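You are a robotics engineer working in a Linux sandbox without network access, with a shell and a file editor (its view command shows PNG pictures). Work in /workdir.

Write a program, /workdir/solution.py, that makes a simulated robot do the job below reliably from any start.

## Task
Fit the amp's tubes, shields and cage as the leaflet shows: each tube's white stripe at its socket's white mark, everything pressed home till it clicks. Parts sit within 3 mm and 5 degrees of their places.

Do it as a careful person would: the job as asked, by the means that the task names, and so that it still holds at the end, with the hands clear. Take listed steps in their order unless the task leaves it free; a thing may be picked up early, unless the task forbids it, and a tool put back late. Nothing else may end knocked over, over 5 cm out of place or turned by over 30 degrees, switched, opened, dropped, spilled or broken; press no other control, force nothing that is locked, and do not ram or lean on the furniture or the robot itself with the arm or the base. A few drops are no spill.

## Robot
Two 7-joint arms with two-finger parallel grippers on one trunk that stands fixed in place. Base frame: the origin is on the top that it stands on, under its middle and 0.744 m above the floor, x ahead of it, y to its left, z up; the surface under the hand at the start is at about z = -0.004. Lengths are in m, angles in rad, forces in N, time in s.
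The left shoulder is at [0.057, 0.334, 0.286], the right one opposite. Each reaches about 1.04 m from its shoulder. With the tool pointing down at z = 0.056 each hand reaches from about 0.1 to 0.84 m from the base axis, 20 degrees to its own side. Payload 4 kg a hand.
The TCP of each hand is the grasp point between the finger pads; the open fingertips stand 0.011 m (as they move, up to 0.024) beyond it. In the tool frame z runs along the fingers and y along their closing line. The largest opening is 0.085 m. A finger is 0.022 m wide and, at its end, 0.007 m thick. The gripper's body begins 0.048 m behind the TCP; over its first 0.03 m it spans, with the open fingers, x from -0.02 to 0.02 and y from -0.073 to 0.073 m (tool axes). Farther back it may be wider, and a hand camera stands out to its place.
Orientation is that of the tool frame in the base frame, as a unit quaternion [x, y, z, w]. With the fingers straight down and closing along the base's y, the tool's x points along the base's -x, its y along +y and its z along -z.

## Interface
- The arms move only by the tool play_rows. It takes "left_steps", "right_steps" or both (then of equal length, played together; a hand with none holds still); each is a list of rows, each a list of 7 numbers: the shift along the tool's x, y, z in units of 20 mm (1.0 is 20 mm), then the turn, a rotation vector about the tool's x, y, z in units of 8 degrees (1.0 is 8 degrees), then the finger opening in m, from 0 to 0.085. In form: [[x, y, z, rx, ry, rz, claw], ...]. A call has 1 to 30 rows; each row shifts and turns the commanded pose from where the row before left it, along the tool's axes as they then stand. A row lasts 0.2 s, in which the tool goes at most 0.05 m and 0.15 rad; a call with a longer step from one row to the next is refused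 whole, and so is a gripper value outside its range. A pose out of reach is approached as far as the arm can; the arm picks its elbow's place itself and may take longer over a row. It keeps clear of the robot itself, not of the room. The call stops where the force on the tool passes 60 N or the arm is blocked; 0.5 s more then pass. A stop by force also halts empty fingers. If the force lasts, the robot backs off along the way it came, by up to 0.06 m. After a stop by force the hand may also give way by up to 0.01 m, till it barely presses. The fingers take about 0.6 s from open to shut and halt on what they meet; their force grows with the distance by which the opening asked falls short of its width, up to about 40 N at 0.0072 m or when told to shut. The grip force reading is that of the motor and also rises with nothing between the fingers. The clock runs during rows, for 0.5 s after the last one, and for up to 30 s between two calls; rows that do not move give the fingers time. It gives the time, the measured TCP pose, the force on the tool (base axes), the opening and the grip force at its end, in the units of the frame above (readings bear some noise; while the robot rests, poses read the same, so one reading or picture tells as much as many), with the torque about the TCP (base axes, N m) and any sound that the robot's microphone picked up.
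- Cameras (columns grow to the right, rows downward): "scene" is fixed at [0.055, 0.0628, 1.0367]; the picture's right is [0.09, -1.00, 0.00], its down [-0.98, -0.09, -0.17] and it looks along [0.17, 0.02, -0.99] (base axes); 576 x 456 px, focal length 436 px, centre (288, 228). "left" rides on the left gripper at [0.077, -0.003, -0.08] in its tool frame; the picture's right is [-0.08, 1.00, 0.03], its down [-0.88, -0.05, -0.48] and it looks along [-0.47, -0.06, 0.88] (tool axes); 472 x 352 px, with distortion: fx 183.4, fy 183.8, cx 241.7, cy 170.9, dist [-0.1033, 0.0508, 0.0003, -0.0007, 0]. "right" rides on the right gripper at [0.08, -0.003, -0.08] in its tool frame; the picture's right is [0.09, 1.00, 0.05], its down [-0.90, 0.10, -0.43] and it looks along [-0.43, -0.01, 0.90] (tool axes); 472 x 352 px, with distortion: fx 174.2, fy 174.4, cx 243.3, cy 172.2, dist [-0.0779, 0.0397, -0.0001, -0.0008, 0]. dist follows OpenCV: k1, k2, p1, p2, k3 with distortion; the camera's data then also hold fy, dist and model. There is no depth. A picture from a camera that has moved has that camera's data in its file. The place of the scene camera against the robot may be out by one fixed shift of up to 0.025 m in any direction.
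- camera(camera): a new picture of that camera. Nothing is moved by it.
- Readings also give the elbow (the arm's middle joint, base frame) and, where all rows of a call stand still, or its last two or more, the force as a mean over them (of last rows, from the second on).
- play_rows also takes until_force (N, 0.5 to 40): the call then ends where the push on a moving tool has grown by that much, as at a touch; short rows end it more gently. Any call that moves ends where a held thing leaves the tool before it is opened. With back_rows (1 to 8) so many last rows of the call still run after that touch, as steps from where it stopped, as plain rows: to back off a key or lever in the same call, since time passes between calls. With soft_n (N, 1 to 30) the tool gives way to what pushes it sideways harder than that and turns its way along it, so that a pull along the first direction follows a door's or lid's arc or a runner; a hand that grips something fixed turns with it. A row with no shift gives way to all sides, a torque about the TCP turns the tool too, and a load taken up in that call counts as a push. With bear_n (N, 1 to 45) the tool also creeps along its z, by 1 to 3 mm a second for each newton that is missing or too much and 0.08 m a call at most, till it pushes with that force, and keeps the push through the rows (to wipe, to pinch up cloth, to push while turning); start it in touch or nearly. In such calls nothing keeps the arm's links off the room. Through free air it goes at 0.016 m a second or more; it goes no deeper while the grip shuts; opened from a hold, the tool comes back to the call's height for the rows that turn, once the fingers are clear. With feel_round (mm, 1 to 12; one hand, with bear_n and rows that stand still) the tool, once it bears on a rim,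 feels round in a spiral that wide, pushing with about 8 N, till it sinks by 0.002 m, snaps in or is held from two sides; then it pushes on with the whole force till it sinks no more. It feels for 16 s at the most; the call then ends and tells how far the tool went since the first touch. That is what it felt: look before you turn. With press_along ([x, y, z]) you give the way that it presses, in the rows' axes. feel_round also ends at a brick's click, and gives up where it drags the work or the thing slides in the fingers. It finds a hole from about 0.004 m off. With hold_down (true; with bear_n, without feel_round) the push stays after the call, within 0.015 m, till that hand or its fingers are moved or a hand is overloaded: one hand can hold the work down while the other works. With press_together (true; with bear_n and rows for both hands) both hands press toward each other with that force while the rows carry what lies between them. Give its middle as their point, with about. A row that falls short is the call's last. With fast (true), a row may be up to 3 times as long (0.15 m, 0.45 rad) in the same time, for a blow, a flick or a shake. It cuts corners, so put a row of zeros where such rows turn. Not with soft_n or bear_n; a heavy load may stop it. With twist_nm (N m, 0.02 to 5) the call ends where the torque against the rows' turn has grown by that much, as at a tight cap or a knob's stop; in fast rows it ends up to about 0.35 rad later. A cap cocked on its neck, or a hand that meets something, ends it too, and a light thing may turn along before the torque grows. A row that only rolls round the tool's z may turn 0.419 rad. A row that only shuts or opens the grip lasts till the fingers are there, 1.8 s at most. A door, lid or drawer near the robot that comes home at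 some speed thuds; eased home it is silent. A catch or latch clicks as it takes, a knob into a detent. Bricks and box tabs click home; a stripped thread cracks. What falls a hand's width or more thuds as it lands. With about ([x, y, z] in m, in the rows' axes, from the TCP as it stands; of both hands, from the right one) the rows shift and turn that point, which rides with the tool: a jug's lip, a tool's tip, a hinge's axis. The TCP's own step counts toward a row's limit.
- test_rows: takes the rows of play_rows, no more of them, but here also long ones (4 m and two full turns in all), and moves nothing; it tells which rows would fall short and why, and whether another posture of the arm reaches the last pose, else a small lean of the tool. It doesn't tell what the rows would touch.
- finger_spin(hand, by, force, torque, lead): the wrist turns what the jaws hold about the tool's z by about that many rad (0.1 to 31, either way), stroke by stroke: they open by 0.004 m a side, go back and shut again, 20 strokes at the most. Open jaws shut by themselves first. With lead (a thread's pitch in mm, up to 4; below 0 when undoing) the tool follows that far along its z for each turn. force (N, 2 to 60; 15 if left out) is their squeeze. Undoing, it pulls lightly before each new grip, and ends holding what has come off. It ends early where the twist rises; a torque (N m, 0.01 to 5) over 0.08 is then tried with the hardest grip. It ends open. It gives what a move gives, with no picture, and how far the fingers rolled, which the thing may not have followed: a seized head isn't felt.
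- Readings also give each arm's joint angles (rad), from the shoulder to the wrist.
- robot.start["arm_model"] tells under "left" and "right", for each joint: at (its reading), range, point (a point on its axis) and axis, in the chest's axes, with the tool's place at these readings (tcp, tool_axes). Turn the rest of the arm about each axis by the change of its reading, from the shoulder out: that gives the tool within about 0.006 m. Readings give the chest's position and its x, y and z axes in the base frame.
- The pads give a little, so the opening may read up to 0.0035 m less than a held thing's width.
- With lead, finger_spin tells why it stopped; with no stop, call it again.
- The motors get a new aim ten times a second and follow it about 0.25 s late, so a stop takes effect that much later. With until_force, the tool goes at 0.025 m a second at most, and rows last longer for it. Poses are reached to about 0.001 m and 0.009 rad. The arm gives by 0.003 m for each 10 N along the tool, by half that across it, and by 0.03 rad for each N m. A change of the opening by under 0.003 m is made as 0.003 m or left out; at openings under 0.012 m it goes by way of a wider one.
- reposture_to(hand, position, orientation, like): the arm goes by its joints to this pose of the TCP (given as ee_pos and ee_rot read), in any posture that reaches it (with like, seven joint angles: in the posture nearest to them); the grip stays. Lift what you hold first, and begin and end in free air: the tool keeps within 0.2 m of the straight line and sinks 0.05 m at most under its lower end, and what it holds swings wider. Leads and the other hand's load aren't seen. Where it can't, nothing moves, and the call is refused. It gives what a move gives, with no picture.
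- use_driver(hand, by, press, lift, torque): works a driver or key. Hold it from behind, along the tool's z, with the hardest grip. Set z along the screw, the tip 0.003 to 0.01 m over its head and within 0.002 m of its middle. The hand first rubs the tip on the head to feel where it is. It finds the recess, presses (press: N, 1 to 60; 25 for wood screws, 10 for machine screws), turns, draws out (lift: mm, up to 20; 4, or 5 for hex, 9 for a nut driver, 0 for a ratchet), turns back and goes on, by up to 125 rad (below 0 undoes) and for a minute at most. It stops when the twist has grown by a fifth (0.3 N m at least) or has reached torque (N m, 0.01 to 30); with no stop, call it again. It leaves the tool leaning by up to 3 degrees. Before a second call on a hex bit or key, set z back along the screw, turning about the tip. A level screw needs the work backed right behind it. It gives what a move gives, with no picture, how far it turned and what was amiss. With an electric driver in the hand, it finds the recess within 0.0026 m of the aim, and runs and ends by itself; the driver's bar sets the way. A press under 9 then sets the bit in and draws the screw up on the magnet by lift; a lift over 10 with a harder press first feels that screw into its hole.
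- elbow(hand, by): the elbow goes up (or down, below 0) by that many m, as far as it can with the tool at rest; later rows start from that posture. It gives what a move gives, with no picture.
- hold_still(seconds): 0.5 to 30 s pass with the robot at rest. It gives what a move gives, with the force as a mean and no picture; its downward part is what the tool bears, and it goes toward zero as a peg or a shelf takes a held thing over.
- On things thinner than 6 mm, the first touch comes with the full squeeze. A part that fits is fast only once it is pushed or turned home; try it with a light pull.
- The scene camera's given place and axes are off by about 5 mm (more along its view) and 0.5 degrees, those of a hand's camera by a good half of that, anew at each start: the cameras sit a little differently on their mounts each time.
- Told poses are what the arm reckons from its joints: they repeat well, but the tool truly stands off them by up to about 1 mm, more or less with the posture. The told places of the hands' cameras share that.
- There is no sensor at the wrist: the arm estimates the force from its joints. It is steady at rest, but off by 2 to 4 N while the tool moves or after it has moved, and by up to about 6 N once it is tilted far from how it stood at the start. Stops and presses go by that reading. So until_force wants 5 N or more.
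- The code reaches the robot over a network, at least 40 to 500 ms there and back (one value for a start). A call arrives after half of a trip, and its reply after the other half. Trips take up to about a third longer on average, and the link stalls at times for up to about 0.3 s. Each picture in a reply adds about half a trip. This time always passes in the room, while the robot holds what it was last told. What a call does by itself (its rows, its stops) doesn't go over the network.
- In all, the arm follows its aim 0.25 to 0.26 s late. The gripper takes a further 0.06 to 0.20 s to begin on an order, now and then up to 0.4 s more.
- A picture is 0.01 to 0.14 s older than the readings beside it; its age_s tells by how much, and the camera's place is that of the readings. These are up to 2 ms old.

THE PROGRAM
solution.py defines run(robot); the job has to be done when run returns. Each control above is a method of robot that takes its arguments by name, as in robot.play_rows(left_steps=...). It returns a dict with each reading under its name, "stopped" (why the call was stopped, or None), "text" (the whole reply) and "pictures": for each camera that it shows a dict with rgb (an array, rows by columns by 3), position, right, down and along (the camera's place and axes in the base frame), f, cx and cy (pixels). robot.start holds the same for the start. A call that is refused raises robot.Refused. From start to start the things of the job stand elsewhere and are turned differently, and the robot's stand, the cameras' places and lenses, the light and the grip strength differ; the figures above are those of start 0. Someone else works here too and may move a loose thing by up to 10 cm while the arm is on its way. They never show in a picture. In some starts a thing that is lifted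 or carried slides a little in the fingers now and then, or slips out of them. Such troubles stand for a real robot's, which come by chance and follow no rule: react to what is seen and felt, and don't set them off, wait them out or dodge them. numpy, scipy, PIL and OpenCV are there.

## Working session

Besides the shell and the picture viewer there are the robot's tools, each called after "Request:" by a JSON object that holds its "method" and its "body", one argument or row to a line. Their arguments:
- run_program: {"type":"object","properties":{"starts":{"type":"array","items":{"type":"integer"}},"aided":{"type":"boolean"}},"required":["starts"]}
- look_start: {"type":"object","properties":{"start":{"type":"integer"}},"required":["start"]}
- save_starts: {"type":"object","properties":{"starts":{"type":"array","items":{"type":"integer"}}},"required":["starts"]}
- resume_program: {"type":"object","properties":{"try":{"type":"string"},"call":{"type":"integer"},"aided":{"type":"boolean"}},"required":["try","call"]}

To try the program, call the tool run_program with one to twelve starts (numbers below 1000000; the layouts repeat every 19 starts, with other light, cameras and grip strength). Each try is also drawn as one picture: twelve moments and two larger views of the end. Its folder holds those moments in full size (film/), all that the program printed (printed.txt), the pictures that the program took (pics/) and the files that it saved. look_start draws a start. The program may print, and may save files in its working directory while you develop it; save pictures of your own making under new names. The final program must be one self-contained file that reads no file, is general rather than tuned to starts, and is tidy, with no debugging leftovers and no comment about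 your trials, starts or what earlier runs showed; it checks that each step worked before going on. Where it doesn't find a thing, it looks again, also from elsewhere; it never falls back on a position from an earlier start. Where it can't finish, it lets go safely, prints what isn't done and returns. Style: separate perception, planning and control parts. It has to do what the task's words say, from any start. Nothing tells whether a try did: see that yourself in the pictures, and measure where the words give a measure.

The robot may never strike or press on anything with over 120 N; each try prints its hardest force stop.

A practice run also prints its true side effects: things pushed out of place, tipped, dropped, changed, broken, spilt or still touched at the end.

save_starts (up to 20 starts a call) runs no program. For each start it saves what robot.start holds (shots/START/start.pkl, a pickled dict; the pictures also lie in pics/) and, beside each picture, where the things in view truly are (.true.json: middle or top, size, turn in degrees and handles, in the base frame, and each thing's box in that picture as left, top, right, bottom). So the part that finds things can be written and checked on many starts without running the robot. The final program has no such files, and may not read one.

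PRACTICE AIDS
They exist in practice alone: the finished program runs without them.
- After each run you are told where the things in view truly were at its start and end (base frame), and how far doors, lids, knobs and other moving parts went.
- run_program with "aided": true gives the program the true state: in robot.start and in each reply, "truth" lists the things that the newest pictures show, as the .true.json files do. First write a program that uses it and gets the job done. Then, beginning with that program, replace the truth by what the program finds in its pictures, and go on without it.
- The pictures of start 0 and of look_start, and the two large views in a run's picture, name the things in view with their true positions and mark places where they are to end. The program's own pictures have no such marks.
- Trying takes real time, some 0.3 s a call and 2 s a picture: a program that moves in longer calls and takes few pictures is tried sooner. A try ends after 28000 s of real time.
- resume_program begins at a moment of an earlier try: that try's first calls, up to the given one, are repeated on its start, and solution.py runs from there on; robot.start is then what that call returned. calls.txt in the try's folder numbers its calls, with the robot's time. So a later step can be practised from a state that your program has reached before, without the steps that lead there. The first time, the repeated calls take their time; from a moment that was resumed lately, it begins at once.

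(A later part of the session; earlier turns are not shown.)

```bash
cd /workdir && cat src/t_hands.py src/u_job.py
```

```text
# ======================================================================================
# Control: handling the parts
# ======================================================================================

EASY_GRASP = 2.5
SLIDE = 0.001
SPOTS = np.vstack([np.zeros(3), 0.0012 * heading(angles_to(360, 60)), np.zeros(3), 0.0023 * heading(angles_to(360, 36))])


class Handler:
    """Picks, passes and seats one part at a time.

    `held` is given in the tool frame of `hand`; `sight` is that hand's view of it when it was last measured.
    """

    def __init__(self, body, scout):
        self.body, self.scout = body, scout
        self.hand = self.held = self.sight = None
        self.holder_shift = np.zeros(3)

    def hold(self, hand, part):
        self.hand, self.held, self.sight = hand, part, self.sight if hand == self.hand else None
        self.body.loads = {name: part_balls(part) if name == hand else NO_BALLS for name in HANDS}

    def let_go(self, play):
        """Opens the holding hand a little and draws it back along its fingers."""
        body, hand = self.body, self.hand
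        body.grip(hand, body.width(hand) + play)
        self.hold(None, None)
        body.back_off(hand)

    def reach_in(self, hand, grasp):
        """Moves the open jaws from the approach round a thing and shuts them; backs out if that fails."""
        body = self.body
        stopped = (body.glide(hand, grasp.approach)
                   or body.glide(hand, grasp.tool @ pose(EZ * -0.05))
                   or body.glide(hand, grasp.tool, 0.004, until_force=9))
        short = -(inverse(grasp.tool) @ body.tool(hand))[2, 3]
        note("reach", hand=hand, stopped=stopped, short=short, force=body.force(hand))  # DEV
        if not stopped or short < 0.005:
            width = body.grip(hand, 0)
            note("shut", hand=hand, width=width, expected=grasp.width, force=body.force(hand))  # DEV
            if max(grasp.width - 0.0045, EMPTY) < width < grasp.width + 0.004:
                return
        body.grip(hand, grasp.opening)
        body.glide(hand, grasp.approach, 0.012)
        raise Setback(f"the {hand} hand did not get its grip")

    # ---- from the bench

    def grasp_for(self, part):
        return plan_grasp(grasps_of(part), self.body.stances(hands_for(part.middle)), self.scout.solids(part, 0))

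    def go_to(self, grasp):
        self.scout.park(other(grasp.hand))
        self.body.grip(grasp.hand, grasp.opening)
        self.scout.travel(grasp.hand, grasp.approach, grasp.posture)

    def pick(self, kind):
        """Lifts the handiest loose part of a kind, after making room round it if need be."""
        body, scout = self.body, self.scout
        choices = {part: self.grasp_for(part) for part in scout.bench.loose if part.kind is kind}
        if not choices:
            raise Setback(f"no {kind.name} is in sight")
        part = min(choices, key=lambda p: (choices[p].cost if choices[p] else 9) - 3 * p.score)
        for shoves in range(5):
            scout.examine(part)
            grasp = self.grasp_for(part)
            note("grasp", grasp=grasp, cost=grasp and grasp.cost, bench=scout.bench, part=part)  # DEV
            if grasp is not None and grasp.cost < EASY_GRASP + 0.4 * shoves:
                break
            shove = plan_shove(part, scout.bench, body.stances(hands_for(part.middle)), self.holder_shift)
            if shove is None:
                break
            self.shove(shove)
            grasp = None
        if grasp is None:
            raise Setback(f"there is no room to grasp the {kind.name}")
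        self.go_to(grasp)
        scout.confirm(part, grasp.hand)
        self.reach_in(grasp.hand, grasp)
        scout.bench.loose.remove(part)
        self.hold(grasp.hand, part.moved(inverse(body.aims[grasp.hand])))
        if stopped := body.glide(grasp.hand, pose(EZ * scout.bench.headroom(part)) @ grasp.tool, 0.012):
            raise Setback(f"lifting the {kind.name} was stopped: {stopped}")

    def shove(self, shove):
        """Slides the holder in the jaws, or a part under the fingertips."""
        body, bench, grasp, hand = self.body, self.scout.bench, shove.grasp, shove.grasp.hand
        self.go_to(grasp)
        if shove.part is None:
            self.reach_in(hand, grasp)
        else:
            self.scout.confirm(shove.part, hand)
            body.glide(hand, pose(EZ * 0.012) @ grasp.tool, 0.012)
            touched = body.glide(hand, pose(EZ * -0.012) @ grasp.tool, 0.002, until_force=6)
            note("touch", stopped=touched, height=body.tool(hand)[2, 3] - grasp.tool[2, 3], force=body.force(hand))  # DEV
            if not touched:
                body.back_off(hand)
                raise Setback(f"the fingertips missed the {shove.part.kind.name}")
            body.shift(hand, EZ * -0.003)
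        start, aim = body.tool(hand), body.aims[hand]
        stations = [aim] + [motion @ aim for motion in shove.motions]
        stopped = (  # DEV
        body.play(hand, [step for a, b in zip(stations, stations[1:]) for step in interpolate(a, b, 0.004, 0.05)],
                  until_force=22)
        )  # DEV
        motion = on_level(body.tool(hand) @ inverse(start), start[:3, 3])
        note("shove", what=shove.part and shove.part.kind.name, plan=shove.shift, stopped=stopped, force=body.force(hand), went=body.tool(hand)[:3, 3] - start[:3, 3], views=[body.picture(hand)])  # DEV
        if shove.part is None:
            body.grip(hand, grasp.opening)
            self.holder_shift += carry(motion, bench.holder[:3, 3]) - bench.holder[:3, 3] + rotvec(motion[:3, :3])
            bench.move_holder(motion)
        else:
            body.shift(hand, EZ * 0.018, 0.004)
            shove.part.frame = motion @ shove.part.frame
        body.back_off(hand)

    # ---- between the hands

    def hand_over(self):
        """Passes the held part to the other hand, which takes it by its top."""
        body, scout, giver, taker = self.body, self.scout, self.hand, other(self.hand)
        name = self.held.kind.name
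        scout.park(taker)
        body.grip(taker, OPEN)
        offer = body.choose(plan_handovers(self.held, body.stance(giver), body.stance(taker), scout.solids(),
                                           scout.bench.amp.bench))
        if offer is None:
            raise Setback("the hands find no place to meet")
        scout.travel(giver, *offer)
        part = self.held.moved(body.tool(giver))
        round_axis = axes_from(part.axis, body.tool(giver)[:3, 2]) * (0.24 if part.kind is CAGE else 0.17)
        views = []
        for sign in (1, -1):
            bearings = np.radians(grid((35, 50, 65), (60 * sign, 90 * sign, 30 * sign)))
            views += scout.look(taker, part.middle, [round_axis @ bearing(around, up) for up, around in bearings])
        self.refit_held(views + [body.picture(giver)])
        part = self.held.moved(body.tool(giver))
        grasp = plan_receipt(part, body.stance(giver), body.stance(taker), scout.solids())
        if grasp is None:
            raise Setback(f"the {taker} hand can't get at the top of the {name}")
        scout.travel(taker, grasp.approach, grasp.posture)
        self.refit_held(views + [body.picture(hand) for hand in HANDS])
        offered = self.held.moved(body.tool(giver))
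        body.grip(taker, grasp.opening)
        self.reach_in(taker, grasp.moved(offered.frame @ inverse(part.frame)))
        self.let_go(0.018)
        self.hold(taker, offered.moved(inverse(body.aims[taker])))
        scout.park(giver)

    def refit_held(self, views):
        found = fit_held(self.held, [view.seen_from(self.hand) for view in views])
        note("offer", hand=self.hand, part=self.held, found=found, views=views, score=found.score, shift=found.middle - self.held.middle)  # DEV
        if found.score < 0.12:
            raise Setback(f"the {found.kind.name} is not seen in the hand")
        self.hold(self.hand, found)

    def inspect(self):
        """Turns the held part before the other hand's camera to measure how it is held."""
        body, scout, hand, watcher = self.body, self.scout, self.hand, other(self.hand)
        kind = self.held.kind
        scout.park(watcher)
        body.grip(watcher, OPEN)
        showing = body.choose(plan_showings(self.held, body.stance(hand), body.stance(watcher), scout.solids(),
                                            scout.bench.amp.bench))
        if showing is None:
            raise Setback(f"there is no room to look at the {kind.name}")
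        (tool, posture), viewpoint = showing
        scout.travel(hand, tool, posture)
        scout.travel(watcher, *viewpoint)
        self.sight, views = body.picture(hand).seen_from(hand), []
        for angle in angles_to(360, 40 if kind.is_tube else 60):
            body.roll(hand, tool, posture, -np.copysign(angle, posture[6]))
            views.append(body.picture(watcher).seen_from(hand))
        raw = [copy(v) for v in views]  # DEV
        found = fit_held(self.held, views)
        stripe = stripe_angle(found, views) if kind.is_tube else 0.0
        note("inspect", hand=hand, part=self.held, found=found, views=raw + [self.sight], score=found.score, foot=found.frame[:3, 3], axis=found.axis, stripe=stripe, ev=DEBUG.get("stripe"), at=tool[:3, 3], drift=np.abs(body.posture(hand) - posture)[:6].max())  # DEV
        if found.score < FOUND or stripe is None:
            raise Setback(f"the {kind.name} is not seen well in the hand")
        found = fit_part(found, [slide(EZ * 0.004)], views + [self.sight] * 2, (), (1.0, 0.5, 0.25))
        self.hold(hand, replace(found, frame=found.frame @ spin(stripe)))
        self.check_hold()
        scout.park(watcher)

    def slid(self, view):
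        slid = slid_by(self.held, self.sight, view.seen_from(self.hand))  # DEV
        note("hold", part=self.held, hand=self.hand, views=[view], slid=slid, match=DEBUG["slid"].max())  # DEV
        return slid_by(self.held, self.sight, view.seen_from(self.hand))

    def check_hold(self):
        """Makes sure that the part is still held as it was measured. Gives the view that shows it."""
        view = self.body.picture(self.hand)
        slid = self.slid(view)
        if abs(slid) > SLIDE or self.body.width(self.hand) < self.held.radius:
            self.hold(self.hand, self.held.moved(pose(EZ * slid)))
            raise Setback(f"the {self.held.kind.name} has slid in the fingers")
        return view

    def is_barely_held(self):
        top = carry(self.held.frame, EZ * self.held.length)
        return is_top_hold(self.held) and fingertip(self.body.width(self.hand)) - top[2] < 0.7 * TOP_GRIP

    # ---- onto the amp

    def hover(self, seat):
        """Brings the held part over its seat. Gives the tool pose that seats it."""
        body, scout, hand, kind = self.body, self.scout, self.hand, seat.kind
        turns = angles_to(360, {SHIELD: 30, CAGE: 180}.get(kind, 360))
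        rise = max(scout.bench.headroom(seat), 0.09)
        placing = plan_placing(self.held, [seat.frame @ spin(angle) for angle in turns], rise,
                               body.mover(hand, scout.solids()))
        if placing is None:
            raise Setback(f"the {hand} arm can't reach the seat of the {kind.name}")
        tool, posture = placing
        scout.travel(hand, pose(EZ * rise) @ tool, posture)
        view = self.check_hold()
        offset = socket_offset(view, scout.bench.amp, len(scout.bench.seated))
        note("hover", hand=hand, part=self.held, views=[view], seat=seat, bench=scout.bench, offset=offset, expect=self.held.moved(body.tool(hand)).middle)  # DEV
        return pose(offset) @ tool

    def insert(self, seat):
        """Lowers the held part onto its seat, presses it home and lets go."""
        body, scout, hand, held = self.body, self.scout, self.hand, self.held
        tool = self.hover(seat)
        above = body.aims[hand]
        body.has_clicked = False
        try:
            if (tool := self.lower(self.line_up(tool))) is None:
                self.check_hold()
                scout.is_amp_in_doubt = True
                raise Setback(f"the {held.kind.name} does not go onto its seat")
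            force = self.press(hand, tool[2, 3] - 0.0025, 44)
            if not body.has_clicked:
                height = body.tool(hand)[2, 3] - tool[2, 3] - self.slid(body.picture(hand))
                if force < 10 or height > held.kind.lead_in + 0.002:
                    scout.is_amp_in_doubt = True
                    raise Setback(f"the {held.kind.name} has missed its seat")
        except Setback:
            if not body.has_clicked:
                body.glide(hand, above, 0.01)
                raise
        regrasp = Grasp(body.aims[hand], body.width(hand) + 0.009, body.width(hand))
        self.let_go(0.009)
        if not body.has_clicked:
            self.press_top(hand, seat)
        if not body.has_clicked:
            body.grip(hand, regrasp.opening)
            self.reach_in(hand, regrasp)
            self.hold(hand, held)
            body.glide(hand, above, 0.01)
            raise Setback(f"the {held.kind.name} did not click home")
        scout.bench.seated.append(seat)
        scout.has_part_fallen = False

    def line_up(self, tool):
        """Brings the held part close over its seat, where the other hand's camera has a last look at a stripe.

        Gives the tool pose that seats it, turned by as much as the stripe is clearly off.
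        """
        body, hand, held, watcher = self.body, self.hand, self.held, other(self.hand)
        sweep = body.stance(hand).sweep_to(tool)
        if body.glide(hand, pose(EZ * 0.018) @ tool, 0.005, until_force=7):
            self.check_hold()
            return tool
        part = held.moved(body.tool(hand))
        offsets = [distance * part.frame[:3, :3] @ bearing(*np.radians([180 + aside, elevation]))
                   for distance, aside, elevation in grid((0.15, 0.18), (0, 12, -12, 20, -20), (20, 35))]
        is_watched = held.kind.is_tube and self.scout.aim_camera(watcher, part.point(EZ * held.kind.anchor), offsets,
                                                                 partner_balls=sweep)
        self.check_hold()
        if not is_watched:
            return tool
        views = [body.picture(watcher).seen_from(hand)]
        seen = fit_part(held, [slide(0.002 * way) for way in (EX, EY)], views)
        off = stripe_angle(seen, views, within=0.3) or 0.0
        note("lineup", part=held, found=seen, views=views, off=np.degrees(off), score=seen.score, ev=DEBUG["stripe"][0], flanks=np.round(DEBUG["flanks"], 4))  # DEV
        return tool @ held.frame @ spin(-off * ramp(abs(off), -0.02, 0.06)) @ inverse(held.frame)

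    def lower(self, tool):
        """Feels the way down to a tool pose, trying spots round it. Gives the pose where the part went in, or None."""
        body, hand, kind = self.body, self.hand, self.held.kind
        limit = kind.lead_in
        for spot in SPOTS:
            aim = pose(spot) @ tool
            body.glide(hand, pose(EZ * (body.aims[hand][2, 3] - tool[2, 3])) @ aim)
            body.glide(hand, pose(EZ * -0.002) @ aim, 0.003, until_force=7)
            height = body.tool(hand)[2, 3] - tool[2, 3]
            note("lower", spot=spot, height=height, force=body.force(hand), click=body.has_clicked, off=body.tool(hand)[:3, 3] - aim[:3, 3])  # DEV
            if body.has_clicked or height < limit:
                return aim
            limit = np.clip(height - 0.0025, limit, kind.lead_in + 0.002)
            body.glide(hand, pose(EZ * (height + 0.004)) @ aim)
        return None

    def press(self, hand, lowest, hardest):
        """Pushes down harder step by step, giving way sideways, until something clicks.

        Then eases off, and gives the hardest push.
        """
        body, pushes = self.body, []
        while len(pushes) < 16:
            force = body.force(hand)
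            pushes.append(force[2])
            if body.has_clicked or force[2] > hardest or body.tool(hand)[2, 3] < lowest:
                break
            body.shift(hand, 0.00012 * force * [1, 1, 0] - 0.002 * EZ)
        note("pressed", pushes=np.round(pushes), click=body.has_clicked, force=force, over=body.tool(hand)[2, 3] - lowest)  # DEV
        body.shift(hand, EZ * max(body.tool(hand)[2, 3] - body.aims[hand][2, 3], 0))
        return max(pushes)

    def press_top(self, hand, seat):
        """Presses a part that stands loose on its seat with the fingertips, which can't slip on it."""
        body = self.body
        opening = 2 * seat.kind.top_radius * seat.scale - 0.021
        top = seat.point(EZ * seat.kind.length) + EZ * fingertip(opening)
        tool = pose(top, axes_from(-EZ, body.tool(hand)[:3, 0]))
        body.grip(hand, opening)
        body.glide(hand, pose(EZ * 0.02) @ tool)
        if body.glide(hand, pose(EZ * -0.008) @ tool, 0.003, until_force=7):
            self.press(hand, top[2] - 0.006, 48)
        body.back_off(hand)

    def put_down(self):
        """Sets the held part down where there is room."""
        body, scout, hand = self.body, self.scout, self.hand
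        scout.park(other(hand))
        place = body.choose(plan_put_downs(self.held, scout.bench, body.stance(hand), body.stance(other(hand))))
        if place is None:
            raise Setback(f"there is no room to put the {self.held.kind.name} down")
        tool, posture = place
        note("putdown", hand=hand, at=self.held.moved(tool).middle)  # DEV
        scout.travel(hand, pose(EZ * 0.07) @ tool, posture)
        if not scout.bench.in_holder(self.held.moved(tool)):
            body.glide(hand, pose(EZ * -0.008) @ tool, 0.003, until_force=6)
        else:
            self.stand_in_holder(tool)
        scout.bench.loose.append(self.held.moved(tool))
        self.let_go(0.014)
        body.grip(hand, OPEN)

    def stand_in_holder(self, tool):
        """Lowers the held tube until its pins are in the hole; on the hole's rim it would topple."""
        body, hand = self.body, self.hand
        above, slid = body.aims[hand], self.slid(body.picture(hand)) if self.sight else 0.0
        if self.lower(pose(EZ * slid) @ tool) is None:
            body.glide(hand, above, 0.01)
            raise Setback(f"the {self.held.kind.name} does not go into the holder")

    def recover(self):
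        """After a setback: finds out if the part is still held, and opens the hands that are empty."""
        body = self.body
        if self.hand is not None and body.grip(self.hand, 0) < EMPTY:
            print(f"The {self.held.kind.name} has slipped out of the {self.hand} hand.")
            self.hold(None, None)
            self.scout.has_part_fallen = True
        if self.hand is None:
            self.scout.is_surveyed = False
        for hand in HANDS:
            if hand != self.hand:
                with suppress(Setback):
                    self.scout.park(hand)
                    body.grip(hand, OPEN)
# ======================================================================================
# The job
# ======================================================================================

class Job:
    """Takes the leaflet's steps in order, and repeats what does not work."""

    def __init__(self, robot):
        self.body = Body(robot)
        self.scout = Scout(self.body)
        self.handler = Handler(self.body, self.scout)
        self.steps = list(STEPS)

    def persist(self, action, tries):
        """Repeats an action until it goes through. Tells if it did."""
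        for attempt in range(tries):
            self.body.attempt = attempt
            checkpoint(self)  # DEV
            try:
                action()
                return True
            except Setback as setback:
                print(f"Setback: {setback}.")
                note("setback", text=str(setback))  # DEV
                self.handler.recover()
        return False

    def fit_next(self):
        """Carries the next step on from wherever it stands."""
        scout, handler, bench = self.scout, self.handler, self.scout.bench
        kind = bench.next_seat().kind
        if handler.held is None:
            if not scout.is_surveyed:
                scout.survey()
            handler.pick(kind)
        if not is_top_hold(handler.held):
            handler.hand_over()
        if scout.is_amp_in_doubt:
            scout.park(handler.hand)
            scout.look_at_seat(other(handler.hand), bench.next_seat())
        handler.inspect()
        if handler.is_barely_held():
            handler.put_down()
            raise Setback(f"the {kind.name} has to be gripped anew")
        handler.insert(bench.next_seat())

    def verify(self):
        """Looks whether the part that clicked last sits as it should."""
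        scout, bench = self.scout, self.scout.bench
        seat = bench.seated[-1]
        self.clear_hands()
        views = scout.look_at_seat(hands_for(seat.middle)[self.body.attempt % 2], seat)
        found = fit_part(seat, [slide(0.003 * way) for way in (EX, EY)], views, bench.screens(seat))
        stripe = stripe_angle(found, views[:2], bench.screens(seat)) if seat.kind.is_tube else 0.0
        note("verify", part=seat, found=found, views=views, bench=bench, score=found.score, shift=found.middle - seat.middle, stripe=stripe and np.degrees(stripe), followed=DEBUG["amp"])  # DEV
        if found.score < FOUND / 2 or np.linalg.norm(found.middle - seat.middle) > 0.003:
            raise Setback(f"the {seat.kind.name} is not seen on its seat")
        if stripe is None or abs(stripe) > np.radians(5):
            raise Setback(f"the stripe of the {seat.kind.name} is not seen at its mark")

    def clear_hands(self):
        for hand in HANDS:
            self.scout.park(hand)
            if hand != self.handler.hand:
                self.body.grip(hand, OPEN)

    def work(self):
        is_ready, doubtful = self.persist(self.scout.find_amp, 4), []
        while is_ready and self.steps and self.persist(self.fit_next, 16):
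            kind, _ = self.steps.pop(0)
            if not self.persist(self.verify, 3):
                doubtful.append(kind.name)
        if self.handler.held is not None:
            self.persist(self.handler.put_down, 4)
        self.persist(self.clear_hands, 3)
        if doubtful:
            print("Clicked, but not seen to sit right:", ", ".join(doubtful))
        if self.steps:
            print("Not fitted:", ", ".join(kind.name for kind, _ in self.steps))
        else:
            print("All parts have clicked home.")


def run(robot):
    Job(robot).work()
```

```bash
cd /workdir && cat src/g_held.py src/e_parts.py
```

```text
# ======================================================================================
# Perception: parts in a hand, and the tubes' stripes
# ======================================================================================

PADS = EZ * 0.014
SEEN_HELD = 0.26


def between_pads(way):
    """The freedoms of a thing that slides and swings between the pads."""
    return [slide(EX * way), slide(EZ * way), pivot(PADS, EY * 0.16)]


def fit_held(part, views):
    """A held part fitted to views, all in the tool frame."""
    freedoms = between_pads(0.008) + [slide(EY * 0.0015), pivot(PADS, EX * 0.04)]
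    if part.kind is CAGE or abs(part.axis[2]) < 0.9:
        freedoms.append(pivot(PADS, EZ * 0.04))
    return fit_part(part, freedoms, views, (), (1.0, 0.4, 0.15))


def find_held(part, views):
    """The same for a part that may have swung round between the pads by any angle."""
    def fresh():
        return [copy(view) for view in views]

    guesses = [part.moved(pose(EZ * out) @ expm(pivot(PADS, EY * angle)))
               for angle in angles_to(360, 12) for out in (0, 0.008)]
    swung = sorted((fit_part(guess, between_pads(0.012), fresh(), (), (1.0, 0.5)) for guess in guesses),
                   key=lambda guess: -guess.score)
    near, *others = (fit_held(guess, fresh()) for guess in [part] + swung[:5])
    far = max(others, key=lambda guess: guess.score)
    DEBUG["held"] = near.score, far.score  # DEV
    return far if far.score > max(near.score, 0.31) + 0.12 else near


def slid_by(part, before, after):
    """How far a part held by its top has slid out between two views of that hand's own camera.

    The light on it changes as the hand turns, so only the directions of its edges are compared.
    """
    def edge_directions(view, reach):
        sheet = sheet_at(pose(carry(part.frame, EZ * (part.length - 0.022)), axes_from(EX, EZ)),
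                         (reach, 0.8 * part.radius), step)
        along, across = np.gradient(np.log(blur(sample(view.tone, before.project(sheet)).mean(-1), 1.2) + 0.1))
        rise = along + 1j * across
        doubled = rise ** 2 / (np.abs(rise) ** 2 + 0.02 ** 2)
        return np.float32(np.dstack([doubled.real, doubled.imag]))

    step, most = 0.0004, 0.012
    match = cv2.matchTemplate(edge_directions(after, 0.036 + most), edge_directions(before, 0.036), cv2.TM_CCORR_NORMED)
    DEBUG["slid"] = match.ravel()  # DEV
    return step * match.argmax() - most


def centred(tube, view):
    """The tube, shifted across a view so that it lies midway between the flanks of its base."""
    across = unit(np.cross(EZ, carry(inverse(tube.frame), view.eye)))
    shifts = np.arange(-30, 31) * 0.0001
    flanks = []
    for side in (-1, 1):
        places = grid(np.linspace(PINS + 0.0025, BASE_TOP - 0.0025, 9), side * (tube.kind.radius + 0.0003) + shifts)
        tone = sample(view.tone, view.project(tube.point(places @ [EZ, across]))).reshape(9, -1, 3)
        rise = np.median(np.linalg.norm(ndimage.gaussian_filter1d(tone, 3, axis=1, order=1), axis=-1), axis=0)
        peak = np.argmax(rise * np.exp(-0.5 * (shifts / 0.0018) ** 2))
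        mass = (np.maximum(rise - 0.4 * rise[peak], 0) + 1e-9) * (np.abs(shifts - shifts[peak]) < 0.0012)
        flanks.append(np.average(shifts, weights=mass))
    DEBUG["flanks"] = flanks  # DEV
    trust = 1 / (1 + ((flanks[1] - flanks[0]) / 0.0016) ** 4)
    return replace(tube, frame=tube.frame @ pose(tube.scale * trust * np.mean(flanks) * across))


def stripe_angle(tube, views, solids=(), within=np.pi):
    """The angle about the tube's axis from its -x to the white stripe; None if it isn't seen within reach.

    A highlight on the base looks like the stripe but moves with the viewpoint, so each spot counts
    with the lesser of what its two best views show.
    """
    angles = angles_to(360, 1) - np.pi
    places = grid(angles, (0.0145, 0.016, 0.026, 0.0275, 0.029, 0.0305))
    local = ((tube.kind.radius + 0.001) * -heading(places[:, 0]) + places[:, 1:] * EZ).reshape(360, -1, 3)
    facing, ridges = [], []
    for view in views:
        points = centred(tube, view).point(local)
        white = np.median(sample(view.tone, view.project(points)).min(-1), axis=1)
        white = np.log(ndimage.uniform_filter1d(white, 7, mode="wrap") + 0.1)
        beside = np.maximum(np.roll(white, 17), np.roll(white, -17))
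        ridges.append(ndimage.uniform_filter1d(white, 9, mode="wrap") - beside)
        toward = unit(carry(inverse(tube.frame), view.eye) * [1, 1, 0])
        facing.append(np.where(view.sees(points, solids).all(1), -heading(angles) @ toward, 0))
    order = np.argsort(facing, axis=0)[-2:]
    weights, best = (np.take_along_axis(np.array(values), order, 0) for values in (facing, ridges))
    evidence = np.where((weights.min(0) > 0.35) & (np.abs(angles) <= within), best.min(0), 0)
    peak = int(evidence.argmax())
    DEBUG["stripe"] = evidence[peak], np.roll(evidence, -peak)[20:-20].max()  # DEV
    if evidence[peak] < 0.15:
        return None
    near = np.arange(peak - 12, peak + 13)
    masses = [np.maximum(ridges[k][near % 360] - 0.4 * ridges[k][near % 360].max(), 0) for k in order[:, peak]]
    middles = [np.radians(np.average(near, weights=mass)) - np.pi for mass in masses]
    DEBUG["stripes"] = middles, weights[:, peak]  # DEV
    return np.average(middles, weights=weights[:, peak] ** 6)
# ======================================================================================
# Perception: the parts
# ======================================================================================

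PLAIN_BASE = (-45, -20, 20, 45), (0.0155, 0.027, 0.03)
HOLDER_GLOW = np.array([1.15, 0.88, 0.58])


def ramp(value, zero, one):
    return np.clip((value - zero) / (one - zero), 0, 1)


def hues(tone, floor=0.02):
    """Red over green and green over blue, as logarithms."""
    logs = np.log(tone + floor)
    return logs[..., 0] - logs[..., 1], logs[..., 1] - logs[..., 2]


def greyness(tone):
    return ramp(np.hypot(*hues(tone, 0.4)), 0.28, 0.14)


def colour_match(kind, tone):
    """From 0 to 1: how well colours suit a tube's base, a shield or the cage."""
    level, (red, yellow) = tone.mean(-1), hues(tone)
    if kind is PREAMP:
        return (ramp(red, 0.15, 0.32) * ramp(red, 0.95, 0.7) * ramp(yellow, 0, 0.15)
                * ramp(level, 2.0, 1.5) * ramp(level, 0.25, 0.45))
    if kind is RECTIFIER:
        return ramp(red, 0.55, 0.8) * ramp(tone[..., 0], 0.3, 0.5)
    if kind is SHIELD:
        return greyness(tone) * ramp(level, 0.25, 0.45)
    return greyness(tone) * (ramp(level, 0.85, 0.5) if kind is POWER else ramp(level, 0.7, 0.4))


def part_outline(part, eye):
    kind, scale = part.kind, part.scale
    if kind is CAGE:
        return box_outline(eye, *part.corners)
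    if kind is SHIELD:
        return drum_outline(eye, 0, part.length, part.radius)
    from_above = unit(eye)[2] > 0.5
    return scale * np.vstack([
        drum_outline(eye / scale, 0.002, PINS - 0.002, 0.0037, rims=(False, False))[:2 * (unit(eye)[2] < 0.3)],
        drum_outline(eye / scale, PINS, BASE_TOP, kind.radius, lids=(True, False)),
        drum_outline(eye / scale, BASE_TOP + 0.003, kind.length - 0.012, kind.top_radius,
                     rims=(False, from_above), lids=(False, False)),
        dome_outline(eye / scale, kind.length - 0.01, kind.length + 0.0005, kind.top_radius)[:99 * part.is_standing]])


def fit_part(part, freedoms, views, solids=(), rounds=(1.0, 0.25)):
    frame, support = fit_outline(partial(part_outline, part), part.frame, freedoms, views, solids, rounds)
    return replace(part, frame=frame, score=support)


def near_side(part, view, radius, angles, heights):
    """Points on a cylinder round the part's axis, at angles from the side that faces the camera."""
    eye = carry(inverse(part.frame), view.eye)
    places = grid(np.arctan2(eye[1], eye[0]) + np.radians(angles), heights)
    return part.point(radius * heading(places[:, 0]) + places[:, 1:] * EZ)


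def sheen(shield, view, solids):
    """How much the light changes round a shield; flat things show none. None if it isn't seen."""
    points = near_side(shield, view, SHIELD.radius, range(-40, 41, 10), np.linspace(0.012, 0.065, 6)).reshape(9, 6, 3)
    seen = view.sees(points, solids).all(0)
    if seen.sum() < 3:
        return None
    light = np.median(sample(view.tone, view.project(points[:, seen])).mean(-1), axis=1)
    return ramp(np.median(np.abs(np.diff(np.log(light + 0.1)))), 0.005, 0.09)


def lettering(tube, view, solids):
    """How much a tube's label stands out from its base. None if it isn't seen."""
    label = view.colours(near_side(tube, view, tube.kind.radius, range(-50, 51, 10), (0.02, 0.022)), solids)
    plain = view.colours(near_side(tube, view, tube.kind.radius, *PLAIN_BASE), solids)
    if len(label) <= 8 or len(plain) <= 4:
        return None
    return ramp(np.percentile(label[:, 2], 70) / np.median(plain[:, 2]), 0.9, 1.5)


def likeness(part, views, solids=()):
    """From 0 to 1: how well the colours seen at the part's place suit it."""
    kind, body, dimness, marks = part.kind, [[0.0]], [[1.0]], []
    is_lying = abs(part.axis[2]) < 0.5
    light = HOLDER_GLOW if kind is POWER and part.is_standing else 1
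    for view in views:
        if kind is CAGE:
            points = part.point(grid([0], np.linspace(-0.05, 0.05, 7), np.linspace(0.005, 0.1, 7)))
        elif abs(unit(view.eye - part.middle) @ part.axis) > 0.94:
            continue
        elif kind is SHIELD:
            points = near_side(part, view, kind.radius, (-62, 62), np.linspace(0.01, 0.067, 6))
            around = view.colours(near_side(part, view, 0.034, (-90, 90), np.linspace(-0.02, 0.1, 8)), solids)
            if len(around):
                dimness.append(ramp(view.colours(points, solids).mean(-1) / np.median(around), 1.6, 1.15) ** 2)
        else:
            points = near_side(part, view, kind.radius, *PLAIN_BASE)
            inner = near_side(part, view, 0.004, (-50, 0, 50), np.linspace(0.045, kind.length - 0.008, 5))
            tone = view.colours(inner, solids)
            dimness.append(greyness(tone) * ramp(tone.mean(-1), 1.15, 0.8) ** is_lying)
        body.append(colour_match(kind, view.colours(points, solids) / light))
        if is_lying and kind is not CAGE:
            marks.append((lettering if kind.is_tube else sheen)(part, view, solids))
    marked = np.median([mark for mark in marks if mark is not None] or [0.4 if marks else 1.0])
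    return float(np.concatenate(body).mean() * np.concatenate(dimness).mean() * marked)


def top_evidence(part, views, solids=()):
    """Above zero if a shield's or the cage's top is where its frame has it, below if at its foot.

    A shield's lid has a dark hole in its middle. The cage's plain cross bar lies nearer to its top.
    """
    def lid_contrast(trial, view, eye):
        ring, hole = (trial.point(circle(EZ * SHIELD.length, radius).reshape(-1, 3)) for radius in (0.0115, 0.002))
        if unit(eye - EZ * trial.length)[2] > 0.3 and view.sees(ring, solids).all():
            return np.log(np.percentile(view.colours(ring).mean(-1), 15) / np.median(view.colours(hole))) - 0.1

    def bar_plainness(trial, view, eye):
        bar = trial.point(grid([np.sign(eye[0]) * CAGE.radius], np.linspace(-0.05, 0.05, 100),
                               CAGE_BAR + np.linspace(-0.0012, 0.0012, 5)))
        if abs(unit(eye - EZ * trial.length / 2)[0]) > 0.45 and view.sees(bar, solids).all():
            along = np.log(view.colours(bar).reshape(100, -1).mean(1))
            return np.log(0.04 / (np.std(along - ndimage.gaussian_filter1d(along, 5)) + 0.005))

    def evidence(trial):
        cue = lid_contrast if part.kind is SHIELD else bar_plainness
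        found = [cue(trial, view, carry(inverse(trial.frame), view.eye)) for view in views]
        return np.mean([value for value in found if value is not None] or [0.0])

    DEBUG["ends"] = evidence(part), evidence(part.flipped())  # DEV
    return evidence(part) - evidence(part.flipped())


def resting(kind, amp, place, axes):
    """A part with the given axes that rests with its anchor over a place."""
    part = Part(kind, amp.scale, pose(axes=axes))
    height = np.abs(axes[2]) @ np.diff(part.corners, axis=0)[0] / 2
    return part.moved(pose(np.append(place[:2], amp.floor(place) + height) - part.point(EZ * kind.anchor)))


def lying_poses(kind, amp, place):
    sides = (EZ,) if kind is not CAGE else (EZ, None)
    return [resting(kind, amp, place, axes_from(axis, np.cross(axis, EZ) if side is None else side))
            for axis in heading(angles_to(360 if kind.is_tube else 180, 20)) for side in sides]


def staggered(parts, first):
    """Each part at three places along its axis."""
    return [part.moved(pose(way * part.axis)) for way in first + 0.005 * np.arange(3) for part in parts]


def standing_poses(kind, amp, place):
    return [resting(kind, amp, place, turn(EZ * angle))
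            for angle in angles_to(180 if kind is CAGE else 1, 20)]


def nearest_views(views, point, solids, count):
    seeing = [view for view in views if view.sees(point[None], solids)[0]]
    return sorted(seeing, key=lambda view: np.linalg.norm(view.eye - point) / view.focal[0])[:count]


def best_fit(guesses, views, solids, way):
    """The guess that fits edges and colours best, once each has settled on the bench."""
    def settle(part, share):
        is_lying = abs(part.axis[2]) < 0.5
        freedoms = on_bench(part.point(EZ * part.kind.anchor), way, 0.2)
        if is_lying and part.kind.is_tube:
            freedoms[:2] = slide(0.0025 * part.axis), slide(way * np.cross(part.axis, EZ))
        part = fit_part(part, freedoms[:2 + (is_lying or part.kind is CAGE)], views, solids, (share,))
        return replace(part, score=part.score * np.sqrt(likeness(part, views, solids)))

    if guesses[0].kind.is_tube and max(likeness(part, views, solids) for part in guesses[::3]) < 0.05:
        return replace(guesses[0], score=0.0)
    return settle(max((settle(part, 1.0) for part in guesses), key=lambda part: part.score), 0.4)


def refine(part, views, solids):
    """A loose part fitted to close views with all its freedoms, and turned the right way round."""
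    guesses, anchor = [part], part.point(EZ * part.kind.anchor)
    if abs(part.axis[2]) < 0.9 or part.kind is CAGE:
        angles = angles_to(360, 20) if part.kind.is_tube else angles_to(180, 15)
        guesses = [part.moved(expm(pivot(anchor, EZ * angle))) for angle in angles]
        guesses = staggered(guesses, -0.005) if part.kind.is_tube else guesses
    part = best_fit(guesses, views, solids, 0.006 if part.kind.is_tube else 0.012)
    tilts = [pivot(anchor, 0.05 * part.frame[:3, i]) for i in range(3 if part.kind is CAGE else 2)]
    part = fit_part(part, [slide(0.002 * way) for way in (EX, EY, EZ)] + tilts * int(abs(part.axis[2]) < 0.9), views, solids)
    part.score *= np.sqrt(likeness(part, views, solids))
    return part if part.kind.is_tube or top_evidence(part, views, solids) > 0 else part.flipped()
```

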